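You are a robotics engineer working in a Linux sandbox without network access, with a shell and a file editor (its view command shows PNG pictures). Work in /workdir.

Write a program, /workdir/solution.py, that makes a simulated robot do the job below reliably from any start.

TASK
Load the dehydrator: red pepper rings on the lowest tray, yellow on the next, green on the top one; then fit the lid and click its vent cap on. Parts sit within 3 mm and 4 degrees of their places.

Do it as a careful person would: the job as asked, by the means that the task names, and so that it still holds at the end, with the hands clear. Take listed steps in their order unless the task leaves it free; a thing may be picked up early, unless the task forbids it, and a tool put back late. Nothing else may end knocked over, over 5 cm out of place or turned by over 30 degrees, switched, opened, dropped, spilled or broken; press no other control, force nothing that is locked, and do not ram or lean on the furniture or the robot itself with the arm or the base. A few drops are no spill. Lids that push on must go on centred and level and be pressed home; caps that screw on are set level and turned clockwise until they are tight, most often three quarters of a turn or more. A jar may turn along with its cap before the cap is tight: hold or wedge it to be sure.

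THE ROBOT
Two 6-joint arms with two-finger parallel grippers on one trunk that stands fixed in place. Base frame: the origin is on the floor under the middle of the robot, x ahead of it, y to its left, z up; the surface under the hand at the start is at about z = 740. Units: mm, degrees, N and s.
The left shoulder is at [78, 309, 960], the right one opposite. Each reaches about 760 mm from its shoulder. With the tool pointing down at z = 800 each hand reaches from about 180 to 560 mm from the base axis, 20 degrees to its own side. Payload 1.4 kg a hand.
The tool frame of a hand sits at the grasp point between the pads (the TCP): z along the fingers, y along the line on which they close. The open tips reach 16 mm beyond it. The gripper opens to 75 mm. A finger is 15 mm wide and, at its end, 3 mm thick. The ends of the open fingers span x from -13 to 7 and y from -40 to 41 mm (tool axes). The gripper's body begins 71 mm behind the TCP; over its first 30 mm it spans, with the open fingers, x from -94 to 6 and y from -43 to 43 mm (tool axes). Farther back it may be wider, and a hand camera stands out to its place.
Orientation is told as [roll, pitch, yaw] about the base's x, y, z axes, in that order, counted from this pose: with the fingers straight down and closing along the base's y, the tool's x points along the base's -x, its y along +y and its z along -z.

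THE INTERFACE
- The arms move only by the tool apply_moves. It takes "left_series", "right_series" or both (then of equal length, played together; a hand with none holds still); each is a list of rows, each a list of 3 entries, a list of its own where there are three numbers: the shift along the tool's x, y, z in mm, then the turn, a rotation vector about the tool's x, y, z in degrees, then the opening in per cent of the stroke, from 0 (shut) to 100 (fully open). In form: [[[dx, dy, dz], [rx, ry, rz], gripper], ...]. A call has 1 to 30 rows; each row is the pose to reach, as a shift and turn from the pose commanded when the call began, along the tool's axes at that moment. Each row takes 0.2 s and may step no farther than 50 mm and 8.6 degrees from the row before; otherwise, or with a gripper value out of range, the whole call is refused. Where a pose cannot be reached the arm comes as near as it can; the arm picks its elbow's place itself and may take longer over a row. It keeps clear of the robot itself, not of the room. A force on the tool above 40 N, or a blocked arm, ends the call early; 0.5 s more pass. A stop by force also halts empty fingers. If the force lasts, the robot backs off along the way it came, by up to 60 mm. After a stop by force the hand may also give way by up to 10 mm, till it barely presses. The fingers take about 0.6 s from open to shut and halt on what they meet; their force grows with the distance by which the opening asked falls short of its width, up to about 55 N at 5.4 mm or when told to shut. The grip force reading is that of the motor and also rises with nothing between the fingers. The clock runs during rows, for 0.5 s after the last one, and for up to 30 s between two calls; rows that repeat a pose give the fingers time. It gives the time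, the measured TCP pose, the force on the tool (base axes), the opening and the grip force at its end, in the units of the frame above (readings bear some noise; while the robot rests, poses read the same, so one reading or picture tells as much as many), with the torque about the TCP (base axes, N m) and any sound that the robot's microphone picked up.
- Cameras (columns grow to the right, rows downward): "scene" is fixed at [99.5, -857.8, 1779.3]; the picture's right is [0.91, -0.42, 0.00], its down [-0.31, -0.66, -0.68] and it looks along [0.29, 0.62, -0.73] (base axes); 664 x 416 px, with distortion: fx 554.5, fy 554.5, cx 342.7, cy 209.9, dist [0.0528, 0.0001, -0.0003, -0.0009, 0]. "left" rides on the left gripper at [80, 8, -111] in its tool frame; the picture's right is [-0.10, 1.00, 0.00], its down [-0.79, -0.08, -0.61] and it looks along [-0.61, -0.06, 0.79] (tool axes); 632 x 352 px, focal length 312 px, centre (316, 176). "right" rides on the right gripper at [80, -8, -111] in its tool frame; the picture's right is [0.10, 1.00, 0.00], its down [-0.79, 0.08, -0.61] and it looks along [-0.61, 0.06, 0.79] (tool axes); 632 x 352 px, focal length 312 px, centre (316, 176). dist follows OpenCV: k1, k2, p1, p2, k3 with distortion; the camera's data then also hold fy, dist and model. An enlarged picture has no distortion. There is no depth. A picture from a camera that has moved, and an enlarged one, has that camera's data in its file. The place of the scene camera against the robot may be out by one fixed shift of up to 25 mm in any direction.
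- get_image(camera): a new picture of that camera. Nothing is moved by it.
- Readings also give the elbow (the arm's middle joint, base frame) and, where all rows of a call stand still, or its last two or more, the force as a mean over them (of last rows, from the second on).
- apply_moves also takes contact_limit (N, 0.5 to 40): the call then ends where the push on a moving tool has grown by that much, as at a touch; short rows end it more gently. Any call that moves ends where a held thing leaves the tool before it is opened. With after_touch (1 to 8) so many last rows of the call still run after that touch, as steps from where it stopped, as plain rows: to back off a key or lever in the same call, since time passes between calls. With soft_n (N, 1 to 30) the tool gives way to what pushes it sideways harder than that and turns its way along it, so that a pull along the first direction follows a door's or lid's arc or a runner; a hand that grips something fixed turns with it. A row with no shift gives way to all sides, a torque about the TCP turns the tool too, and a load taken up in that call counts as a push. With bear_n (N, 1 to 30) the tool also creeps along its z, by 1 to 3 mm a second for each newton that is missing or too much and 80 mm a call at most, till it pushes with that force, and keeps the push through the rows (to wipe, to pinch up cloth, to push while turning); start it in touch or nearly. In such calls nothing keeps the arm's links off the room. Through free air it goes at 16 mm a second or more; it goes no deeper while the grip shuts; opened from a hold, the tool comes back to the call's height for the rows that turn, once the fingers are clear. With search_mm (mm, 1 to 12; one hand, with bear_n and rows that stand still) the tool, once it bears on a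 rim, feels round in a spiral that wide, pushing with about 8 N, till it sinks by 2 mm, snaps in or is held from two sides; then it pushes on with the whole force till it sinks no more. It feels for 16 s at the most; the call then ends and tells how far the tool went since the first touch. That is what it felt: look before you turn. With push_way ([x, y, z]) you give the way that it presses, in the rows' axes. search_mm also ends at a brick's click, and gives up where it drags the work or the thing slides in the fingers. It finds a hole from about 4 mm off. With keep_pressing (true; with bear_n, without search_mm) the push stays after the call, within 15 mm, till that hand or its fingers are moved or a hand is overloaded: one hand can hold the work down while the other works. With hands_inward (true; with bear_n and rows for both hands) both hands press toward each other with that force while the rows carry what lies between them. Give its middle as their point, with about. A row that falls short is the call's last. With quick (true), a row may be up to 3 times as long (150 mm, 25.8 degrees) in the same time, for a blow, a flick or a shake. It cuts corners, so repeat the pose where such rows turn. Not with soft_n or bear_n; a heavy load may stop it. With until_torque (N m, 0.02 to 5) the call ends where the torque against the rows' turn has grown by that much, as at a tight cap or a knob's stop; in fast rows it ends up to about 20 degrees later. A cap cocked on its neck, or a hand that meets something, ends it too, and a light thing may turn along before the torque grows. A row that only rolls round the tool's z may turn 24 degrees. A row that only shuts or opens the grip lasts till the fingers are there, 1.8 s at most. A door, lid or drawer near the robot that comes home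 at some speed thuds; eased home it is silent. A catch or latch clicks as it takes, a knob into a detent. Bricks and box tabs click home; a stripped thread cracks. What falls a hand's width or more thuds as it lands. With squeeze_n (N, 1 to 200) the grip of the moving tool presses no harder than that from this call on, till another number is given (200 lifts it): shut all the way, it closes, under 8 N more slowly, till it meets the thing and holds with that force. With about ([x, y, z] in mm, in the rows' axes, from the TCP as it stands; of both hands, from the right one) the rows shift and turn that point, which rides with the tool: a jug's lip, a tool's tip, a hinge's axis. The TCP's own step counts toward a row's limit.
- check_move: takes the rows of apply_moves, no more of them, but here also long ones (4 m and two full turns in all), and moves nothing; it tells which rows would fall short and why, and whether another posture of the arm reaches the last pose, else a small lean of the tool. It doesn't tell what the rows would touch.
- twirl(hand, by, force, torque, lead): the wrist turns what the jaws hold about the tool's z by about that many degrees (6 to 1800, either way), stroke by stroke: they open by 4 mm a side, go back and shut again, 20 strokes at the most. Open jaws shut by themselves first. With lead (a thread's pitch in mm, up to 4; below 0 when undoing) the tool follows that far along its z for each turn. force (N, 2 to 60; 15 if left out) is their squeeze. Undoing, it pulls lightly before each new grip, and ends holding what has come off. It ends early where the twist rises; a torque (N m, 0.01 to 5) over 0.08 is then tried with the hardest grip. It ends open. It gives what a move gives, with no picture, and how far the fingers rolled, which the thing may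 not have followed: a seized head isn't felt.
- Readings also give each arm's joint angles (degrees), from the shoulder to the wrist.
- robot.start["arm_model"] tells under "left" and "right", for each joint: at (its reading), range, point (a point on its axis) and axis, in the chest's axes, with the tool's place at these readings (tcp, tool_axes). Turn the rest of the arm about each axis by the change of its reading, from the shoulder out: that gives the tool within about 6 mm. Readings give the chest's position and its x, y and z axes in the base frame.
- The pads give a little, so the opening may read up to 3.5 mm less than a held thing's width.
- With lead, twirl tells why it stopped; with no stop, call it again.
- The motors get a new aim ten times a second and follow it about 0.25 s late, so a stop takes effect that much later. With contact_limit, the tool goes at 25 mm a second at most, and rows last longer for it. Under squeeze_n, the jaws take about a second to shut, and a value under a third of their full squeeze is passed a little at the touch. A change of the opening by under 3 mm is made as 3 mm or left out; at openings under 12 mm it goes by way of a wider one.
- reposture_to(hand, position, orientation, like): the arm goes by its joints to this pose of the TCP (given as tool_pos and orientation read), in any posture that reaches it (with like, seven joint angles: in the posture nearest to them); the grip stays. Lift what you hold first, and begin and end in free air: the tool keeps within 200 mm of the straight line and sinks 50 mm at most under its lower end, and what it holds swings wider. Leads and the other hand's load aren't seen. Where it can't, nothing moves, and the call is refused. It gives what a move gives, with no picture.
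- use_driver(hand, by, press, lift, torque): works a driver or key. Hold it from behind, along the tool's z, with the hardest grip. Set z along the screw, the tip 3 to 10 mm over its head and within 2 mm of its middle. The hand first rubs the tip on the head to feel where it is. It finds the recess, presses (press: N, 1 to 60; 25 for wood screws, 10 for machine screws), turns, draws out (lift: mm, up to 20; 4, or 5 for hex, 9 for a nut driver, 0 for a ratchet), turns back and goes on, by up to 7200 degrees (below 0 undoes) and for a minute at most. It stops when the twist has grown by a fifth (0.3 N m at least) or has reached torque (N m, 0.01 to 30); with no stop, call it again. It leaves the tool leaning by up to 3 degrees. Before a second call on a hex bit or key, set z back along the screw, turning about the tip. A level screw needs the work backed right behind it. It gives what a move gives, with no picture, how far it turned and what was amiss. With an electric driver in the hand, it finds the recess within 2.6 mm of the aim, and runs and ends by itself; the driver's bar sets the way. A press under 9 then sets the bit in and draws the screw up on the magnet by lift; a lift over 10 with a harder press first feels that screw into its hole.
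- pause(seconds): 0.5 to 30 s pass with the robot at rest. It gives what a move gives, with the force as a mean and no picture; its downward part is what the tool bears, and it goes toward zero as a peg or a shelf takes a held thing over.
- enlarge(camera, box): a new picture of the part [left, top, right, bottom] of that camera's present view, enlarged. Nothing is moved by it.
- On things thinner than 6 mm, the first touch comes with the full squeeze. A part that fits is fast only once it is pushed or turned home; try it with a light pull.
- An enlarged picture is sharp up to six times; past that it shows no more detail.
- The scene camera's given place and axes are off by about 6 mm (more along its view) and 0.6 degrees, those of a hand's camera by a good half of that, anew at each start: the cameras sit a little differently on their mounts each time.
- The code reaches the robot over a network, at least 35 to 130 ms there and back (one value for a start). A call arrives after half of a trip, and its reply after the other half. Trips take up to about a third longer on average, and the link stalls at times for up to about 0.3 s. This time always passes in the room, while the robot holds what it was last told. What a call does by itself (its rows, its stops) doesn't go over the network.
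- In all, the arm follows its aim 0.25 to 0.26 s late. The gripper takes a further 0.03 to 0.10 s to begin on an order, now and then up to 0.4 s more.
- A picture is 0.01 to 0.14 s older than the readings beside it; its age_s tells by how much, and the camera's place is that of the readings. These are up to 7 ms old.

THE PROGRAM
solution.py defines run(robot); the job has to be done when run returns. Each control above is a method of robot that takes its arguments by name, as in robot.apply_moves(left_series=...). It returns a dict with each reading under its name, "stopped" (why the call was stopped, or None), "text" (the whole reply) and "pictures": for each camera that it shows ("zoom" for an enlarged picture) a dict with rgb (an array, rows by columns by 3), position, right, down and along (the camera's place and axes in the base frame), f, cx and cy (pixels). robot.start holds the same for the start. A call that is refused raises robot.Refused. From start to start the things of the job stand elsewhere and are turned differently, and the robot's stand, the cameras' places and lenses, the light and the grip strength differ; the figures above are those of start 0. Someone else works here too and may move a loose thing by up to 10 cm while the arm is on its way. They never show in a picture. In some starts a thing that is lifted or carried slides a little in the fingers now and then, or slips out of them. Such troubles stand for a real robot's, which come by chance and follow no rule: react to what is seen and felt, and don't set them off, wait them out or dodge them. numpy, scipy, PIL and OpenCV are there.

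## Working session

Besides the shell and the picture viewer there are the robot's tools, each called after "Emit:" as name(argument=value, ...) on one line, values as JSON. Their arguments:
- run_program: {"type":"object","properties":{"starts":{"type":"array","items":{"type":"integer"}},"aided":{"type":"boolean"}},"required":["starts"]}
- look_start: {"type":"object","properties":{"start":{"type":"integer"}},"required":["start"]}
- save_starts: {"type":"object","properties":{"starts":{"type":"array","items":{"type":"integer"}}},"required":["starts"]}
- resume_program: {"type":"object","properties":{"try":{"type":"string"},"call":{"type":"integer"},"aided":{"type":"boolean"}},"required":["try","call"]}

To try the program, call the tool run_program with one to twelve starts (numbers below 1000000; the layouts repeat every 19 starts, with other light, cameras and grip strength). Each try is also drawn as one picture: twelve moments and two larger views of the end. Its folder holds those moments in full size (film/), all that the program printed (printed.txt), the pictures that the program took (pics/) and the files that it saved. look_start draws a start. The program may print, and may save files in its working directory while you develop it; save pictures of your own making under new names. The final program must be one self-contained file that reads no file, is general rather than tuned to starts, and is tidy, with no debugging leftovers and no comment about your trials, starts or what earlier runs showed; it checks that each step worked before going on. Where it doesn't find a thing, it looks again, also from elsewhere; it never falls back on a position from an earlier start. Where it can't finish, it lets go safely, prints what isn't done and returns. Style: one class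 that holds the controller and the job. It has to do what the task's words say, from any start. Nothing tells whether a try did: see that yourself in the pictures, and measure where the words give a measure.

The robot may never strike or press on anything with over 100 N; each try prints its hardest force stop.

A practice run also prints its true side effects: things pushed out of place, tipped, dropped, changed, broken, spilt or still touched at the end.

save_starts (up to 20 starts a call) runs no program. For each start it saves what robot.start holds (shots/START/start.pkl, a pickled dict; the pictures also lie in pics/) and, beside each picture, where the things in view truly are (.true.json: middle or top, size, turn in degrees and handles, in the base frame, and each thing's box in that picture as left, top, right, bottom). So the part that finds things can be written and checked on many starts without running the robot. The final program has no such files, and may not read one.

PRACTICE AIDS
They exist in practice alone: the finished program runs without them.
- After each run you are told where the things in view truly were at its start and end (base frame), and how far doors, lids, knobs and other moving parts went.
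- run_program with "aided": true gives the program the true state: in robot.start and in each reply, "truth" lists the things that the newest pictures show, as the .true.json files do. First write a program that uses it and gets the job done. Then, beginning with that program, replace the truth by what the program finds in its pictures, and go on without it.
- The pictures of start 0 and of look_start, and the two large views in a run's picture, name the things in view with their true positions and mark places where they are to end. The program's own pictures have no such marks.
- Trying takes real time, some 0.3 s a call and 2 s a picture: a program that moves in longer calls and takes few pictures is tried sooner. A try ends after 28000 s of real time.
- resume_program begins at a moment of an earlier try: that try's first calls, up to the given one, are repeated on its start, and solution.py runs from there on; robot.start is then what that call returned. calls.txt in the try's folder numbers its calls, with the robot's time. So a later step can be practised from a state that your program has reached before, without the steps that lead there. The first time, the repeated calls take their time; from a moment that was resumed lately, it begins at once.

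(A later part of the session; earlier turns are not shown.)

```bash
cd /workdir; sed -n 860,1290p solution.py
```

```text
            if best < 0.8:
                return None
            tips.append((left + 20 + column / 4, top + 12 + row / 4))
        return np.array(tips)

    def adjust(self, arm, views):
        """Fits the arm's errors to its views of the base and of its fingertips; returns the worst miss.

        The right arm is also shifted so that it sees the base where the left one does."""
        def misses(errors):
            for view in views:
                self.place_camera(view, errors)
            places = np.array([view.pos + view.rot @ view.target for view in views])
            middle = np.r_[places[:, :2].mean(0), TABLE_Z + HEIGHT['base']]
            leans = np.array([view.rot[:2] @ view.normal for view in views])
            tips = views[0].tcp + (FINGERTIP * [(1, -1, 1), (1, 1, 1)]) @ views[0].tool.T
            tips = np.zeros(4) if seen_tips is None else (self.project(views[0], tips) - seen_tips).ravel()
            shift = arm.shift + (self.base.pos - middle) * (arm is self.right)
            return np.r_[(places - middle).ravel(), leans.ravel() / (0.2 * DEG), tips / 0.4, errors / ERROR_SPREAD, shift / 5]

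        seen_tips = self.find_fingertips(views)
        result = least_squares(misses, arm.errors, x_scale=ERROR_SPREAD)
        shift = 5 * result.fun[-3:] * (1, 1, 0)
        arm.errors, arm.axis, arm.shift, arm.calibrated = result.x, arm.axis - arm.shift + shift, shift, True
        for view in views:
            self.place_camera(view)
        return abs(result.fun[:3 * len(views)]).max()

    def search_base(self):
        for patch in sorted(PATCHES[:9], key=lambda patch: self.gap(patch, self.left.axis + (420, 0, 0))):
            view = self.look_at(self.left, patch + 50 * UP, 380)
            base = view and self.find_base(view, patch + 50 * UP, 220)
            if base:
                return base
        raise Trouble('the base was not found')

    def calibrate(self, arm):
        """Looks at the base from many sides to learn where the hand and its camera truly are."""
        views, target = [], self.base.pos
        for aim in CALIBRATION_VIEWS[arm.name]:
            view = self.look_at(arm, target, *aim)
            base = view and self.find_base(view, target, 150)
            if base:
                view.target, view.normal = (base.pos - view.pos) @ view.rot, base.rot[:, 2] @ view.rot
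                views.append(view)
        if len(views) < 5:
            return False
        rim = self.outlines['base'][:120, :3] * 0.985
        colour = np.vstack([self.sample(view.rgb, self.project(view, view.pos + view.rot @ view.target + rim)) for view in views])
        colour = colour[(colour.max(1) < 245) & (colour.min(1) > 60)].mean(0)
        arm.white = (arm.white * colour.mean() / colour).astype('f4')
        worst = self.adjust(arm, views)
        if arm is self.left:
            self.base.pos, self.base.rot = np.mean([view.pos + view.rot @ view.target for view in views], 0), np.eye(3)
        return worst < 6

    # ---------------------------------------------------------------- keeping track of things

    def inside_board(self, point):
        """How far inside the cutting board's outline the point is (below 0: outside)."""
        return -1e3 if self.board is None else cv2.pointPolygonTest(self.board, (float(point[0]), float(point[1])), True)

    def inside_table(self, point):
        return min(*(point[:2] - self.table[0]), *(self.table[1] - point[:2]))

    def floor(self, point):
        return BOARD_Z if self.inside_board(point) > 0 else TABLE_Z

    def floor_map(self, views, images, centre, half):
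        """A plan of what the images show on a level, each place taken from the nearest views."""
        total = count = 0
        for view, image in zip(views, images):
            plan, seen, cells = self.plan_view(self.hiding(view, self.stack), image, centre, half, 4)
            weight = seen * (400 / np.linalg.norm(cells - view.pos, axis=2)) ** 6
            total, count = total + weight * plan, count + weight
        return total / (count + 1e-6), cells

    def map_table(self, views):
        """Finds the board, which is the largest patch of light wood, the table's edges and the card's foot."""
        tints = [self.tints(view.rgb) for view in views]
        light, cells = self.floor_map(views, [tint.board * (1 - tint.pepper) for tint in tints], np.array([450, 0, BOARD_Z]), 450)
        _, patches, sizes, _ = cv2.connectedComponentsWithStats(cv2.morphologyEx((light > 0.5).astype('u1'), cv2.MORPH_OPEN, np.ones((5, 5))))
        if len(sizes) > 1 and sizes[1:, 4].max() > 1000:
            self.board = cv2.boxPoints(cv2.minAreaRect(cells[patches == 1 + sizes[1:, 4].argmax(), :2].astype('f4')))
        grey, cells = self.floor_map(views, [tint.grey - 0.45 for tint in tints], np.r_[self.base.pos[:2], TABLE_Z], 700)
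        xs, ys, wood = cells[0, :, 0], cells[:, 0, 1], grey < 0
        self.table = np.array([line[share > 0.35 * share.max()][[0, -1]] for line, share in ((xs, wood.mean(0)), (ys, wood.mean(1)))]).T
        covered = ((grey > 0)[abs(ys - self.base.pos[1]) < 112].mean(0) > 0.6) & (xs > self.base.pos[0] + RADIUS['base'] + 10)
        self.card_foot = xs[covered.argmax()] - 5

    def hiding(self, view, things):
        """A copy of the view in which what these things cover counts as not in sight."""
        free, circle = view.free.copy(), self.turn(2, np.arange(0, 360, 12) * DEG)[:, :, 0]
        for thing in things:
            edges = np.vstack([(RADIUS[thing.kind] + 1) * circle - depth * UP for depth in (0, HEIGHT[thing.kind])])
            corners = np.clip(self.project(view, thing.pos + edges @ thing.rot.T), -9999, 9999)
            cv2.fillConvexPoly(free, cv2.convexHull(corners.astype('i4')), 0)
        return Record(**{**vars(view), 'free': free})

    def loose(self, *kinds):
        return [thing for thing in self.things if thing.kind in kinds and not thing.placed]

    def forget(self, thing):
        self.things = [other for other in self.things if other is not thing]

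    def note(self, view, centre, half, kinds=LOOSE, nearest_wins=False):
        """Brings the list of loose things up to date with a picture; returns those that it shows."""
        shown = []
        for found in self.discover(self.hiding(view, self.stack), np.r_[centre[:2], (TABLE_Z + BOARD_Z) / 2], half, kinds):
            found.placed, found.range = False, np.linalg.norm(found.pos - view.pos) ** 2 / (view.pos - found.pos)[2] / found.shown
            alike = COLOURS if found.kind in COLOURS else ('tray', 'lid') if found.kind != 'cap' else ('cap',)
            known = min(self.loose(*alike), key=lambda thing: self.gap(thing.pos, found.pos), default=None)
            if known is None or self.gap(known.pos, found.pos) > 1.4 * RADIUS[found.kind]:
                known = found
                self.things.append(found)
            elif found.kind == 'lid' != known.kind or nearest_wins and found.range > known.range:
                continue
            vars(known).update(vars(found))
            shown.append(known)
        return shown

    def nearer_arm(self, point):
        return self.left if point[1] > 100 else self.right

    def survey(self):
        """Looks over the whole table for the board and the loose things."""
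        views = [self.look_at(self.nearer_arm(patch), patch, 360) for patch in PATCHES[::-1]]
        self.map_table([view for view in views if view])
        for view, patch in zip(views, PATCHES[::-1]):
            if view:
                self.note(view, patch, 250, nearest_wins=True)
        for kind in LOOSE:
            self.search(kind, COUNT[kind])

    def search(self, kind, count):
        """Looks from ever new sides, first at the stack and near it, till so many loose things of the kind are known."""
        for turn in (35, -35) if len(self.stack) > 1 else ():
            if len(self.loose(kind)) < count:
                self.note_top(self.overview(300, turn), COLOURS if kind in COLOURS else [kind])
        for turn, patch in itertools.product((30, -30, 5), sorted(PATCHES, key=lambda patch: self.gap(patch, self.base.pos))):
            view = len(self.loose(kind)) < count and self.look_at(self.nearer_arm(patch), patch, 330, turn)
            if view:
                self.note(view, patch, 250)
        return len(self.loose(kind)) >= count

    def inspect(self, arm, thing):
        """Looks closely at a loose thing and its neighbours; forgets it if it is seen to be no longer there."""
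        missed = False
        for turn, distance in ((0, 150), (25, 260)):
            view = self.look_at(arm, thing.pos, distance + 2 * RADIUS[thing.kind], turn)
            if view and (self.refit(view, thing) if self.is_on_top(thing) else
                         any(thing is other for other in self.note(view, thing.pos, 140))):
                return True
            missed |= bool(view)
        if missed:
            self.forget(thing)
        return not missed

    # ---------------------------------------------------------------- choosing grips

    def grips(self, kind):
        """Tool poses in a thing's own frame, by heading and tilt."""
        heading, tilt = np.meshgrid(np.arange(0, 2 * np.pi - 0.01, GRIPS[kind].step), TILTS, indexing='ij')
        back = -9 * np.sin(tilt)
        height = -GRIPS[kind].depth + 16 * np.cos(tilt) + 6 * abs(np.sin(tilt))
        return np.stack([back * np.cos(heading), back * np.sin(heading), height], -1), self.tool_axes(heading, tilt)

    def pose_costs(self, arm, pos, rot, opening, skip, least_room=1.5):
        """How awkward tool poses are, for the arm and among the things; infinite where they are impossible."""
        q = self.inverse(arm, pos, rot)
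        cost = (0.015 * abs(q[..., 5]) + 0.03 * abs(q[..., 4]) + 0.1 * np.maximum(40 * DEG - q[..., 2], 0)) / DEG
        cost += (np.arccos(np.clip(-rot[..., 2, 2], -1, 1)) / (25 * DEG)) ** 2
        for at, axes in arm.failures:
            cost += 4 * (self.gap(pos, at) < 30) * ((rot * axes).sum((-1, -2)) > 1 + 2 * np.cos(25 * DEG))
        good = self.reachable(arm, q) & (q[..., 2] > LEAST_BEND) & self.reachable(arm, self.inverse(arm, pos + 15 * UP, rot))
        if good.any():
            room = self.clearance(arm, pos[good] + 4 * UP, rot[good], self.hand_balls(arm, opening), skip)
            cost[good] += np.where(room > least_room, 0.6 * np.maximum(7 - room, 0), np.inf)
        return np.where(good, cost, np.inf)

    def grip_costs(self, arm, thing, at=None):
        """The cost of each grip for taking the thing, or for setting it down at a pose."""
        (pos, rot), pose, small = self.grips(thing.kind), at or thing, RADIUS[thing.kind] < 50
        pos, rot = pose.pos + pos @ pose.rot.T, pose.rot @ rot
        cost = self.pose_costs(arm, pos, rot, WIDTH[thing.kind] + 10 if at else GRIPS[thing.kind].opening, [thing] if at or small else [])
        if thing.kind in COLOURS:
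            cost += np.resize([0, 1.2, 1.6, 1.2, 1.6, 1.2], len(cost))[:, None]
        return np.where(small & self.hidden(arm, pos + 15 * UP, rot, pose.pos), np.inf, cost)

    def best_grip(self, arm, thing, target=None):
        """The cheapest grip that also lets the hand set the thing down at the target, as (cost, pos, rot)."""
        cost = self.grip_costs(arm, thing)
        if target:
            alike = round(SYMMETRY[thing.kind] / GRIPS[thing.kind].step)
            placing = self.grip_costs(arm, thing, target) + np.maximum(abs(TILTS) - GRIPS[thing.kind].most_tilt, 0) / DEG
            cost += np.resize(placing.reshape(-1, alike, len(TILTS)).min(0), cost.shape)
        best = np.unravel_index(cost.argmin(), cost.shape)
        pos, rot = self.grips(thing.kind)
        return Record(cost=cost[best], pos=pos[best], rot=rot[best])

    def handiest(self, arm, target):
        """The target, turned as the held thing's shape allows and the arm likes best; None if it is out of reach."""
        turned = target.rot @ self.turn(2, np.arange(0, 2 * np.pi - 0.01, SYMMETRY[target.kind]))
        rot = turned @ arm.held.rot.T
        cost = self.pose_costs(arm, target.pos - rot @ arm.held.pos, rot, arm.opening + 4, [], -2.0)
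        return Record(kind=target.kind, pos=target.pos, rot=turned[cost.argmin()]) if cost.min() < np.inf else None

    def free_spots(self, kind, near, ignore=None):
        """Flat and clear places on the table that the left arm reaches well, the best first."""
        radius, spots = RADIUS[kind], []
        others = [other for other in self.things if other is not ignore]
        for spot in np.array(list(itertools.product(range(260, 540, 15), range(-210, 720, 15))), float):
            room = min(self.gap(spot, other.pos) - RADIUS[other.kind] - radius - 50 * (other is self.base) for other in others)
            inside, reach = self.inside_board(spot), self.gap(spot, self.left.axis)
            flat = not -radius - 28 < inside < 22 + radius / 5 and self.inside_table(spot) > 40 + radius / 3
            if room > 12 and flat and 300 < reach < 560 and spot[0] > PLATFORM_X + 45 + radius:
                cost = abs(reach - 430) / 60 + self.gap(spot, near) / 200 + max(40 - room, 0) / 10 + max(330 - spot[0], 0) / 30
                spots.append((cost, np.r_[spot, self.floor(spot) + HEIGHT[kind]]))
        return [Record(kind=kind, pos=spot, rot=self.turn(2, self.heading(spot - self.left.axis)))
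                for _, spot in sorted(spots, key=lambda spot: spot[0])]

    def cost_there(self, arm, thing, there):
        """The cost of taking the thing if it lay at another pose."""
        things, self.things = self.things, [there if other is thing else other for other in self.things]
        cost, self.things = self.best_grip(arm, there).cost, things
        return cost

    def plan_relay(self, arm, thing):
        """A grip, and a spot on the table from which the left arm takes the thing with ease."""
        taking, (pos, rot), tried, plans = self.grip_costs(arm, thing), self.grips(thing.kind), [], []
        for there in self.free_spots(thing.kind, thing.pos, thing) if taking.min() < np.inf else ():
            if self.gap(there.pos, arm.axis) > 620 or any(self.gap(there.pos, other) < 40 for other in tried):
                continue
            tried.append(there.pos)
            cost = taking + self.grip_costs(arm, thing, there).min(0)
            best = np.unravel_index(cost.argmin(), cost.shape)
            total = cost[best] + self.cost_there(self.left, thing, there)
            if total < np.inf:
                plans.append(Record(arm=arm, cost=total, pos=pos[best], rot=rot[best], target=there))
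            if len(tried) > 25 or len(plans) > 3:
                break
        return min(plans, key=lambda plan: plan.cost, default=None)

    def slide(self, thing, way, length):
        """The points of a slide that bends round the base; None if the thing would meet another, the board's edge or the card."""
        along, radius = np.linspace(0, length, 1 + length // 20), RADIUS[thing.kind]
        points = thing.pos + np.outer(along, way)
        least = np.minimum(self.gap(thing.pos, self.base.pos) + along / 4, RADIUS['base'] + radius + 20)
        points += (points - self.base.pos) * (1, 1, 0) * np.maximum(least / self.gap(points, self.base.pos) - 1, 0)[:, None]
        rooms = [self.gap(points, other.pos) - RADIUS[other.kind] for other in self.things if other is not thing and not other.placed]
        rooms += [self.card_foot - points[:, 0], np.array([self.inside_table(point) - 50 + radius for point in points])]
        if self.floor(thing.pos) == TABLE_Z:
            rooms.append(np.array([-self.inside_board(point) for point in points]))
        clear = all(room.min() > min(room[0] - 2, radius + 8) for room in rooms)
        return points if clear and self.gap(points[1:], points[:-1]).max() < 30 else None

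    def strokes(self, thing):
        """Slides that make the thing easier to take, or at least bring it nearer, as (cost, points), the best first."""
        strokes = []
        for way, length in itertools.product(self.turn(2, np.arange(60, 301, 20) * DEG)[:, :, 0], (50, 80, 120, 160)):
            points = self.slide(thing, way, length)
            if points is not None:
                there = Record(kind=thing.kind, pos=points[-1], rot=thing.rot)
                gain = self.gap(thing.pos, self.left.axis) - self.gap(there.pos, self.left.axis)
                cost = min(*(self.cost_there(arm, thing, there) for arm in self.arms), 25 - gain / 10 if gain > 20 else np.inf)
                strokes.append((cost + length / 40, points))
        return sorted(strokes, key=lambda stroke: stroke[0])

    def plan_drag(self, arm, thing):
        """A stroke of the shut fingers' tips that draws the thing to where a hand can take it."""
        out, depth, _ = DRAGS[thing.kind]
        toward, tilt, roll = np.array(list(itertools.product(range(-90, 91, 9), range(5, 56, 5), range(-110, 111, 11)))).T * DEG
        rot = self.tool_axes(self.heading(thing.pos - arm.axis) + toward, tilt) @ self.turn(2, toward - roll)
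        tip = FINGERTIP[2] * rot[..., 2] - np.outer(FINGERTIP[0] * abs(rot[:, 2, 0]) - depth, UP)
        blind, best = self.hidden(arm, thing.pos - tip + 20 * UP, rot, thing.pos), Record(cost=np.inf)
        first = 0 if out else self.pose_costs(arm, thing.pos - tip + 4 * UP, rot, 0.0, [thing], 3.0)
        for after, points in self.strokes(thing) if np.isfinite(first).any() else ():
            way = (points[-1] - points[0]) / self.gap(points[-1], points[0])
            cost = after + first / 2 + 4 * blind + 4 * np.maximum(-rot[..., 2] @ way, 0)
            stations = [(points[-1] + 15 * way, [thing]), (points[len(points) // 2], [thing])] + [(points[0], [])] * bool(out)
            for point, skip in stations:
                hopeful = cost < best.cost
                cost[hopeful] += self.pose_costs(arm, point + out * way - tip[hopeful] + 4 * UP, rot[hopeful], 0.0, skip, 3.0) / 2
            if cost.min() < best.cost:
                index = cost.argmin()
                best = Record(arm=arm, cost=cost[index], start=out * way - tip[index], rot=rot[index], path=points - points[0], blind=blind[index])
        return best if best.cost < np.inf else None

    # ---------------------------------------------------------------- the dehydrator

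    def refit(self, view, thing, reach=6, spread=(4, 4 * DEG), turns=(0.0,), strictness=0.85):
        """Corrects the pose of a thing from the picture; tells whether it is there."""
        found = self.locate(view, thing, reach, spread, turns)
        if found.match < strictness * LEAST_MATCH[thing.kind] or found.shown < 0.1:
            return False
        if thing.kind in COLOURS and found.match < 0.65 and self.ring_colour(view, found) is None:
            return False
        thing.pos, thing.rot, thing.match = found.pos, found.rot, found.match
        if thing.kind == 'tray':
            self.turn_to_spokes(view, thing)
        return True

    def is_on_top(self, thing):
        top = self.stack[-1]
        return self.gap(thing.pos, top.pos) < 100 and thing.pos[2] - top.pos[2] > (15 if RADIUS[thing.kind] > 50 else -22) and thing is not top

    def on_top(self):
        return list(filter(self.is_on_top, self.things))

    def has_room(self, found):
        """Whether a thing can be where it seems to be: not in a known one, nor, if it is a ring, in the tray's hub."""
        top = self.stack[-1]
        if found.kind in COLOURS and top.kind == 'tray' and found.pos[2] < top.pos[2] - 8:
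            return self.gap(found.pos, top.pos) > 38 and all(self.gap(found.pos, thing.pos) > 45 for thing in self.on_top())
        return all(self.gap(found.pos, thing.pos) > 20 for thing in self.on_top() if RADIUS[thing.kind] == RADIUS[found.kind])

    def note_top(self, view, kinds):
        """Adds those things to the list that the picture shows on top of the stack."""
        for found in self.discover(view, self.stack[-1].pos - FOOT_DEPTH[kinds[0]] * UP, 90, kinds) if view else ():
            if self.is_on_top(found) and self.has_room(found):
                self.things.append(Record(**vars(found), placed=False, range=0.0))

    def shift_stack(self, shift):
        for thing in [thing for thing in self.things if thing.placed or self.is_on_top(thing)]:
            thing.pos = thing.pos + shift

    def refit_stack(self, view):
        """Moves the idea of the dehydrator to where this picture shows its top; returns that shift.

        The lid's edge alone, with its tube hidden by the cap, tells neither its height nor its lean."""
        top = Record(**vars(self.stack[-1]))
        covers = self.on_top() + ([self.carried(view.arm)] if view.arm.held else [])
        options = dict(spread=(0.1, 0.03 * DEG), strictness=0.68) if top.kind == 'lid' and covers else {}
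        if not any(self.refit(self.hiding(view, covers), top, reach, **options) for reach in (6, 12)):
            return None
        shift = top.pos - self.stack[-1].pos
        self.shift_stack(shift)
        return shift

    def turn_base(self):
        """Finds the base's turn by its label: first with both hands, then with the left one facing it."""
        def sight(arm, front, aside):
            label = self.base.pos + self.turn(2, front) @ (RADIUS['base'] - 25, 0, -20)
            turn = np.clip(self.wrap(front + np.pi - self.heading(label - arm.axis)) / DEG, -60, 60)
            view, top = self.look_at(arm, label, 260, turn + aside, 30), Record(**vars(self.stack[-1]))
            if view:
                self.refit(view, top)
            return view and (view, self.base.pos + top.pos - self.stack[-1].pos)

        sights = [sight(arm, self.heading(arm.axis - self.base.pos), 0) for arm in self.arms[::-1]]
        front = self.front_of_base(filter(None, sights))
        sights = [sight(self.left, front, aside) for aside in (-15, 15)]
        closer = self.front_of_base(filter(None, sights))
        self.base.rot = self.turn(2, closer if abs(self.wrap(closer - front)) < 6 * DEG else front)

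    def overview(self, distance=250, turn=0):
        return self.look_at(self.left, self.stack[-1].pos - (12, 0, 10), distance, turn, -4)

    def find_stack(self):
        """Looks at the dehydrator from above, and follows it if it was moved; returns the picture."""
        for distance, turn in ((250, 0), (360, 0), (360, 30)):
            top, view = self.stack[-1], self.overview(distance, turn)
            if view and self.refit_stack(view) is not None:
                return view
            for middle in self.circle_votes(view, top.kind, top.pos, 130, 0.2) if view else ():
                moved = Record(kind=top.kind, pos=middle, rot=top.rot)
                if self.refit(view, moved) and abs(moved.pos[2] - top.pos[2]) < 8:
                    self.shift_stack(moved.pos - top.pos)
                    self.turn_base()
                    self.gauge = None
                    return self.find_stack()
        raise Trouble('the dehydrator was not found again')

    def place_on_top(self, kind):
        return Record(kind=kind, pos=self.stack[-1].pos + RISE[kind] * UP, rot=self.base.rot)

    def check_part(self, kind):
        """Looks whether a tray, the lid or the cap has come to lie on the stack, and adds it if it sits in its place."""
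        if sum(thing.kind == kind for thing in self.things) < COUNT[kind]:
            self.note_top(self.overview(320), [kind])
        place, part = self.place_on_top(kind), next(filter(self.is_on_top, self.loose(kind)), None)
        if part is None:
            self.find_stack()
            return False
        view = self.overview(290)
        if not (view and self.refit(self.look(self.left, part.pos, 40) if kind == 'cap' else view, part)):
            self.forget(part)
        elif self.is_seated(part, place) and (self.snapped or kind != 'cap'):
            self.shift_stack((part.pos - place.pos) * (1, 1, 0))
            part.pos, part.rot, part.placed = self.place_on_top(kind).pos, self.level(part.rot), True
            self.stack.append(part)
        return part.placed

    def is_seated(self, part, place):
        return self.gap(part.pos, place.pos) < 8 and abs(part.pos[2] - place.pos[2]) + RADIUS[part.kind] / 2 * self.lean(part.rot) < 3.4

    def measure_drift(self):
        """Finds how far the play of the parts has let the top of the stack wander off the base's axis.

        All these pictures are taken from one pose, reached the same way, so the arm's errors cancel."""
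        arm, rise, places = self.left, (self.stack[-1].pos - self.base.pos)[2], []
        self.gauge = self.gauge or Record(q=self.viewpoint(arm, self.base.pos + (-12, 0, 100), 240, 0, -4), foot=None)
        self.use(arm)
        for _ in range(2):
            top = Record(**vars(self.stack[-1]))
            self.travel(arm, self.gauge.q + 2 * DEG)
            self.follow(arm, [self.gauge.q], pace=0.3)
            view = self.look(arm, top.pos, RADIUS[top.kind] + 12)
            if self.refit(self.hiding(view, self.on_top()), top):
                places.append(top.pos)
        self.drift = np.zeros(3)
        if places:
            middle = np.mean(places, 0)
            if self.gauge.foot is None or self.gap(middle, self.gauge.foot) > PLAY * len(self.stack):
                self.gauge.foot = middle - rise * UP
            self.drift = (self.along_sight(view, middle, self.gauge.foot[2] + rise) - self.gauge.foot) * (1, 1, 0)

    def ring_places(self, colour):
        middle = self.stack[-1].pos - self.drift / 2 + (HEIGHT[colour] - GRID_DEPTH) * UP
        spokes = (self.base.rot @ self.turn(2, np.arange(45, 360, 90) * DEG))[:, :, 0]
        return [Record(kind=colour, pos=middle + RING_PLACE * spoke, rot=self.base.rot) for spoke in spokes]

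    def offset(self, ring, place):
        """How far a ring is off its place, as a share of what the job allows."""
        turn = self.wrap(self.heading((place.rot.T @ ring.rot)[:, 0]), SYMMETRY[ring.kind])
        return max(self.gap(ring.pos, place.pos) / MOST_SHIFT, abs(turn) / MOST_TURN)

    def in_place(self, ring, place):
        """Measures a ring and the top tray from close by, and tells whether the ring lies well enough."""
        view = self.look_at(self.left, ring.pos, 190, 0, -12, rest=True)
        shift = view and self.refit_stack(view)
```

```bash
cd /workdir; sed -n 1290,1720p solution.py
```

```text
        shift = view and self.refit_stack(view)
        if shift is None:
            return False
        place.pos = place.pos + shift
        ring.pos, ring.rot = np.r_[ring.pos[:2], place.pos[2]], self.level(ring.rot)
        seen = self.refit(self.look(self.left, ring.pos, 34), ring, 3, (0.02, 0.02 * DEG), np.arange(-6, 7, 3) * DEG)
        return seen and self.offset(ring, place) < (0.8 if ring.placed else 0.6)

    def check_rings(self, colour):
        """Looks which rings lie on the top tray, and returns the places that still lack theirs."""
        def on_tray():
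            return [thing for thing in self.on_top() if thing.kind in COLOURS]

        view, turns = self.find_stack(), np.arange(-8, 9, 4) * DEG
        unseen = [ring for ring in on_tray() if not (self.refit(view, ring, 4, (0.2, 0.5 * DEG), turns) and ring.match > 0.5)]
        for ring in unseen:
            self.forget(ring)
        self.note_top(view, COLOURS)
        self.things += [ring for ring in unseen if ring.placed and self.has_room(ring)]
        rings = on_tray()
        for ring in rings:
            place = min(self.ring_places(colour), key=lambda place: self.gap(place.pos, ring.pos))
            if not ring.placed or self.offset(ring, place) > 1.2 or len(rings) == COUNT[colour]:
                ring.placed = ring.kind == colour and self.offset(ring, place) < 2.5 and self.in_place(ring, place)
        return [place for place in self.ring_places(colour) if not any(ring.placed and self.gap(ring.pos, place.pos) < 9 for ring in rings)]

    # ---------------------------------------------------------------- taking and putting

    def has_hold(self, arm):
        return abs(arm.opening - WIDTH[arm.held.kind]) < 9

    def carried(self, arm):
        pos, rot = self.pose(arm)
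        return Record(kind=arm.held.kind, pos=pos + rot @ arm.held.pos, rot=rot @ arm.held.rot)

    def hold(self, arm, thing):
        pos, rot = self.pose(arm)
        arm.held = Record(kind=thing.kind, pos=(thing.pos - pos) @ rot, rot=rot.T @ thing.rot)

    @staticmethod
    def is_edge_on(view, thing):
        """Whether the camera is too low to tell the thing's place."""
        return (view.pos - thing.pos) @ thing.rot[:, 2] <= LEAST_EYE_HEIGHT

    def refit_held(self, arm, view):
        """Measures how the thing sits in the fingers, in which it may have slid or swung; tells whether it is there."""
        if not self.has_hold(arm):
            return False
        thing, small = self.carried(arm), RADIUS[arm.held.kind] < 50
        if self.is_edge_on(view, thing):
            return True
        turns = np.arange(-15, 16, 5) * DEG if small else (0.0,)
        there = self.refit(view, thing, 6, (5, 6 * DEG), turns)
        if not there or thing.match < 0.58:
            slides = np.array(list(itertools.product(np.arange(-10, 11, 1.5), [0], np.arange(-3, 12, 1.5), range(-36, 37, 6 if small else 2))))
            slid, swings = self.carried(arm), np.outer(slides[:, 3] * DEG, view.tool[:, 1])
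            open_to_view = self.matrix(swings) @ slid.rot[:, 2] @ (view.pos - slid.pos) > LEAST_EYE_HEIGHT
            slid = self.best_pose(view, slid, slides[open_to_view, :3] @ view.tool.T, swings[open_to_view])
            if self.refit(view, slid, 3, (5, 6 * DEG), turns) and not (there and slid.match < thing.match + 0.08):
                thing, there = slid, True
        if there:
            self.hold(arm, thing)
        return there

    def sight(self, arm, thing):
        """Corrects the pose of a loose thing under the hand; tells whether it is there."""
        view = self.look(arm)
        if self.is_edge_on(view, thing) or self.refit(view, thing):
            return True
        for found in self.discover(view, thing.pos - HEIGHT[thing.kind] * UP, 35, [thing.kind])[:1]:
            thing.pos = found.pos
        return self.refit(view, thing, 12, (8, 6 * DEG), np.arange(-8, 9, 8) * DEG)

    def give_up(self, arm, pos, rot):
        """Backs off from a tool pose that did not work, so that another one is chosen next."""
        arm.failures.append((pos, rot))
        self.rise(arm)

    def take(self, arm, thing, grip):
        """Grips a thing and lifts it; tells whether the hand has it."""
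        def above(height):
            return thing.pos + thing.rot @ grip.pos + height * UP, thing.rot @ grip.rot

        rule = GRIPS[thing.kind]
        self.use(arm)
        arm.grip = rule.opening
        self.hover(arm, *above(0))
        for height in (15, 0):
            if not (self.sight(arm, thing) and self.arrive(arm, *above(height))):
                self.give_up(arm, *above(0))
                return False
        self.settle(arm, *above(0), (0.4, 0.4, 0.7, 15, 15, 15), tries=4)
        self.set_grip(arm, 0, squeeze_n=rule.squeeze)
        self.hold(arm, thing)
        if not self.has_hold(arm):
            arm.failures.append(above(0))
        self.forget(thing)
        self.rise(arm)
        if self.refit_held(arm, self.look(arm)):
            return True
        self.set_aside(arm)
        return False

    def tool_for(self, arm, target, height):
        """The tool pose that holds the thing so high over the target."""
        rot = target.rot @ arm.held.rot.T
        return target.pos + height * UP - rot @ arm.held.pos, rot

    def let_go(self, arm):
        """Opens the fingers and draws them off upward; the thing is loose again."""
        thing, arm.held = self.carried(arm), None
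        thing.placed, thing.range = False, 0.0
        self.set_grip(arm, arm.opening + 12)
        self.things.append(thing)
        self.rise(arm)
        return thing

    def carry_to(self, arm, target):
        """Brings the held thing over the target; tells whether it is still held."""
        self.hover(arm, *self.tool_for(arm, target, 0))
        return self.refit_held(arm, self.look(arm))

    def set_down(self, arm, spot):
        """Sets the held thing on a spot of the table; tells whether it got there."""
        spot = self.handiest(arm, spot)
        if spot is None:
            return False
        self.carry_to(arm, spot)
        if self.has_hold(arm):
            self.move_to(arm, *self.tool_for(arm, spot, 8))
            self.move_to(arm, *self.tool_for(arm, spot, -2), learning=0)
        if self.has_hold(arm):
            self.let_go(arm)
        return arm.held is None

    def set_aside(self, arm):
        """Empties the hand: sets down what it holds on a free spot, or looks for what it has lost."""
        kind, here = arm.held.kind, self.pose(arm)[0]
        for spot in self.free_spots(kind, here):
            if not self.has_hold(arm) or self.set_down(arm, spot):
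                break
        if arm.held and self.has_hold(arm):
            raise Trouble(f'there is no room to set down the {kind}')
        if arm.held:
            arm.held, here = None, np.r_[self.pose(arm)[0][:2], BOARD_Z]
            self.set_grip(arm, STROKE)
            view = self.look_at(arm, here, 360)
            if view:
                self.note(view, here, 250)
                self.note_top(view, COLOURS if kind in COLOURS else [kind])

    def guide(self, arm, target, height):
        """Brings a ring or the cap to that height over its place by pictures of both; tells whether it got there."""
        weights = (1.5, 1.5, 0.4, 40, 40, 30) if target.kind == 'cap' else (1, 1, 0.5, 8, 8, 55)
        for more in (9, 0, 0, 0, 0):
            shift = self.refit_stack(self.look(arm))
            if shift is None or not self.refit_held(arm, self.look(arm, self.carried(arm).pos, 34)):
                return False
            target.pos = target.pos + shift
            pose = self.tool_for(arm, target, height + more)
            if self.pose(arm)[0][2] > pose[0][2] + 5:
                self.move_to(arm, *pose)
            elif not self.settle(arm, *pose, weights, arm.held.pos, 3) and not more:
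                break
        return self.has_hold(arm)

    def click_on(self, arm, target):
        """Slides the cap over the lid's tube and presses it down, harder each time, till it is heard to snap."""
        self.snapped = False
        for _ in range(4):
            if not self.guide(arm, target, ENGAGE['cap'] + 4):
                return False
            self.ease(arm, target, 5)
            if not self.refit_held(arm, self.look(arm, self.carried(arm).pos, 34)):
                return False
            if self.carried(arm).pos[2] - target.pos[2] < ENGAGE['cap'] - 3.5:
                self.ease(arm, target, 0)
                for force in PRESS_FORCES:
                    if not self.snapped:
                        self.read(self.robot.apply_moves(**{arm.name + '_series': [[[0, 0, 0], [0, 0, 0], 0]] * 10},
                                                         bear_n=force, push_way=(-UP @ self.pose(arm)[1]).tolist()))
                self.relax(arm)
            if self.snapped:
                return True
            self.ease(arm, target, ENGAGE['cap'] + 12)
        return False

    def seat(self, arm, target):
        """Lowers a tray or the lid till its foot drops into the rim, trying the likeliest places in turn.

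        Where it stays on the rim, it leans toward the right place."""
        places = np.array([(x, y, 0) for x in np.arange(-8, 8.1, 0.5) for y in np.arange(-8, 8.1, 0.5)])
        odds = -0.5 * (places ** 2).sum(1) / 2.2 ** 2
        for _ in range(12):
            there = Record(pos=target.pos + places[odds.argmax()], rot=target.rot)
            pose = self.tool_for(arm, there, ENGAGE[target.kind] + 3.5)
            self.move_to(arm, *pose)
            self.settle(arm, *pose, (1.5, 1.5, 0.4, 70, 70, 20), arm.held.pos)
            tried = self.carried(arm).pos - target.pos
            self.ease(arm, target, -2)
            if not self.refit_held(arm, self.look(arm)):
                return False
            thing = self.carried(arm)
            if self.is_seated(thing, target):
                return True
            odds += np.tanh((places - tried)[:, :2] @ thing.rot[:2, 2] / (2 * DEG)) - 3 * np.exp(-(self.gap(places, tried) / 1.6) ** 2)
            self.ease(arm, target, ENGAGE[target.kind] + 4)
        return False

    def nudge(self, arm, shift):
        """Shifts the top of the stack within its play: the fingers shut on it about the place where it should be."""
        top = self.stack[-1]
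        offsets, rots = self.grips(top.kind)
        offsets, rots = offsets @ top.rot.T + shift + (GRIPS[top.kind].depth - NUDGE_DEPTH) * UP, top.rot @ rots
        askew = abs(np.cross(rots[..., 1], shift / np.linalg.norm(shift))[..., 2])
        cost = self.pose_costs(arm, top.pos + offsets - 6 * UP, rots, GRIPS[top.kind].opening, []) + 12 * askew
        best = np.unravel_index(cost.argmin(), cost.shape)
        if cost[best] == np.inf:
            return
        offset, rot, arm.grip = offsets[best], rots[best], GRIPS[top.kind].opening
        self.hover(arm, top.pos + offset, rot)
        for height in (12, 0, 0, 0, 0):
            if self.refit_stack(self.look(arm)) is None:
                break
            goal = top.pos + offset + height * UP
            if self.pose(arm)[0][2] > goal[2] + 6:
                self.move_to(arm, goal, rot)
            elif not self.settle(arm, goal, rot, (1.8, 1.8, 0.45, 10, 10, 10), tries=3) and not height:
                self.set_grip(arm, 0, squeeze_n=RING_GRIP.squeeze)
                self.set_grip(arm, GRIPS[top.kind].opening)
                break
        self.rise(arm)

    @staticmethod
    def pulls(kind, path):
        """The places of the tool in a drag. A ring rears up if the fingers sink while they pull it, so they rake it along."""
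        press, steps = DRAGS[kind][2] * UP, np.diff(path, axis=0)
        if kind in COLOURS:
            rakes = np.stack([path[:-1] - press, path[1:] + 0.6 * steps + RAKE_RISE * UP], 1)
            return [*rakes.reshape(-1, 3), path[-1] + RAKE_RISE * UP]
        return np.array([*path, path[-1] + 0.7 * steps[-1], path[-1] + 0.2 * steps[-1]]) - press

    def drag(self, thing, plan):
        """Draws a thing over the table with the tips of the shut fingers, and looks where it has got to."""
        arm = plan.arm
        self.use(arm)
        arm.grip = 0.0
        self.hover(arm, thing.pos + plan.start, plan.rot)
        for height in (26, 4):
            if not ((plan.blind or self.sight(arm, thing)) and self.arrive(arm, thing.pos + plan.start + height * UP, plan.rot)):
                self.give_up(arm, thing.pos + plan.start, plan.rot)
                return
        self.settle(arm, thing.pos + plan.start + 4 * UP, plan.rot, (0.25, 0.25, 0.3, 5, 5, 5), tries=3)
        for point in self.pulls(thing.kind, thing.pos + plan.start + plan.path):
            self.move_to(arm, point, plan.rot, learning=0)
        thing.pos = thing.pos + plan.path[-1]
        self.rise(arm)
        arm.grip = STROKE
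        self.inspect(arm, thing)

    # ---------------------------------------------------------------- the job

    def prepare(self):
        """Calibrates both arms and finds all things."""
        for arm in self.arms:
            self.relax(arm)
        self.base = self.search_base()
        self.base.placed = True
        self.things = [self.base]
        for arm in self.arms:
            if not self.calibrate(arm) and not self.calibrate(arm):
                raise Trouble(f'the {arm.name} arm could not be calibrated')
        self.stack, self.card_foot = [self.base], self.base.pos[0] + 170
        self.survey()
        self.turn_base()

    def relay(self, thing):
        """Brings a thing into the left arm's easy reach, or nearer to it; tells whether there was a way."""
        for planner in (self.plan_relay, self.plan_drag)[:1 + (thing.kind in DRAGS)]:
            plan = min(filter(None, (planner(arm, thing) for arm in self.arms)), key=lambda plan: plan.cost, default=None)
            if plan is None:
                continue
            plan = self.inspect(plan.arm, thing) and planner(plan.arm, thing)
            if plan and planner == self.plan_drag:
                self.drag(thing, plan)
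            elif plan and self.take(plan.arm, thing, plan) and not self.set_down(plan.arm, plan.target):
                self.set_aside(plan.arm)
            if plan is not None:
                return True
        return False

    def choose(self, things, targets):
        """The handiest grip by which the left arm can bring one of the things to one of the targets."""
        choices = [Record(thing=thing, target=target, **vars(self.best_grip(self.left, thing, target)))
                   for thing, target in itertools.product(things, targets)]
        return min(choices, key=lambda choice: choice.cost)

    def fetch(self, kind, targets):
        """Takes a thing of the kind into the left hand, relaying it if need be, and carries it over a target.

        Returns that target, or None if a step failed; the hand is then empty."""
        arm = self.left
        for handy in HANDY + 3 * np.arange(6):
            if not self.search(kind, 1):
                raise Trouble(f'a {NAMES[kind]} was not found')
            things = list(filter(self.is_on_top, self.loose(kind))) or self.loose(kind)
            choice = self.choose(things, targets)
            if choice.cost < handy or not any(map(self.relay, sorted(things, key=lambda thing: self.gap(thing.pos, arm.axis)))):
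                break
        else:
            return None
        on_top = self.is_on_top(choice.thing)
        if not (on_top or self.inspect(arm, choice.thing)):
            return None
        choice = self.choose([choice.thing], targets)
        if choice.cost == np.inf or not (on_top or kind in COLOURS or self.rehearse(choice)) or not self.take(arm, choice.thing, choice):
            return None
        target = self.handiest(arm, choice.target)
        if target and self.carry_to(arm, target):
            return target
        self.set_aside(arm)
        return None

    def rehearse(self, choice):
        """Measures the dehydrator from just over the pose in which the hand will fit a part that hides it."""
        arm, target = self.left, choice.target
        arm.held = Record(kind=target.kind, pos=-choice.pos @ choice.rot, rot=choice.rot.T)
        target, arm.grip = self.handiest(arm, target), STROKE
        pose, arm.held = self.tool_for(arm, target, 15), None
        self.hover(arm, *pose)
        if self.refit_stack(self.look(arm)) is not None:
            self.move_to(arm, *pose)
        shift = self.refit_stack(self.look(arm))
        self.rise(arm)
        choice.target.pos = self.place_on_top(target.kind).pos
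        return shift is not None

    def centre_top(self, most):
        """Nudges the top of the stack onto the base's axis if it is farther off than that; tells whether it was."""
        self.measure_drift()
        was_off = np.linalg.norm(self.drift) > most
        for _ in range(3):
            if np.linalg.norm(self.drift) > most:
                self.nudge(self.left, -self.drift)
                self.measure_drift()
        return was_off

    def add_part(self, kind):
        """Fits a tray, the lid or the cap onto the stack."""
        fit = self.click_on if kind == 'cap' else self.seat
        for _ in range(10):
            if self.check_part(kind):
                self.centre_top(MOST_DRIFT)
                return
            self.clear_base()
            if self.gauge is None:
                self.measure_drift()
            target = self.fetch(kind, [self.place_on_top(kind)])
            if target and fit(self.left, target):
                self.let_go(self.left)
            elif target:
                self.set_aside(self.left)
        raise Trouble(f'the {NAMES[kind]} could not be fitted')

    def lay_rings(self, colour):
        """Lays four rings of the colour on the top tray, and again where one is off its place."""
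        for _ in range(20):
            empty = self.check_rings(colour)
            if not empty:
                return
            target = self.fetch(colour, empty)
            if target and self.guide(self.left, target, 3):
                self.let_go(self.left)
            elif target:
                self.set_aside(self.left)
        raise Trouble(f'the {colour} rings could not all be laid')

    def add_rings(self, colour):
        self.lay_rings(colour)
        if self.centre_top(1.5 * MOST_DRIFT):
            self.lay_rings(colour)

    def clear_base(self):
        """Moves the rings that have strayed onto the stack, and the small things that the full stack would put out of reach."""
        tall = Record(kind='tray', pos=self.base.pos + (3 * RISE['tray'] + 5) * UP, rot=np.eye(3), placed=True)
        for _ in range(8):
            strays = list(filter(self.is_on_top, self.loose(*COLOURS)))
            beside = [thing for thing in self.loose(*COLOURS, 'cap') if 100 < self.gap(thing.pos, tall.pos) < 320]
            self.things, self.stack = self.things + [tall], self.stack + [tall]
            cut_off = [thing for thing in beside if min(self.best_grip(arm, thing).cost for arm in self.arms) > EASY]
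            self.forget(self.stack.pop())
            if not any(map(self.relay, strays + cut_off)):
                return

    def work(self):
        """Does the steps in their order; where one fails, lets go and tells what is left."""
        steps = [('find the parts', self.prepare)]
        for colour in COLOURS:
            steps += [(f'fit the tray for the {colour} rings', partial(self.add_part, 'tray')),
                      (f'lay the {colour} rings', partial(self.add_rings, colour))]
        steps += [('fit the lid', partial(self.add_part, 'lid')), ('click the vent cap on', partial(self.add_part, 'cap'))]
        try:
            while steps:
                steps[0][1]()
                del steps[0]
        except (Trouble, self.robot.Refused) as trouble:
            print(f'Stopped: {trouble}. Not done: ' + '; '.join(name for name, _ in steps) + '.')
        for arm in self.arms:
            self.withdraw(arm)

    def withdraw(self, arm):
        """Sets down what the hand still holds and takes it out of the way."""
        try:
            if arm.held:
                self.set_aside(arm)
            self.park(arm)
        except (Trouble, self.robot.Refused) as trouble:
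            print(f'The {arm.name} hand could not be cleared: {trouble}.')


def run(robot):
    DehydratorJob(robot).work()
```

```bash
cd /workdir; kill 13227; grep -vc " ok " dev/mock1.txt; grep -v " ok " dev/mock1.txt | head; cp solution.py dev/sol_046.py; md5sum solution.py
```

```text
1
25 L6 red(641,190)->(661,250) FAIL the green rings could not all be laid green(674,354) base(519,360)  15s
28845c4ea0252bdc9312c0029eacbee3  solution.py
```

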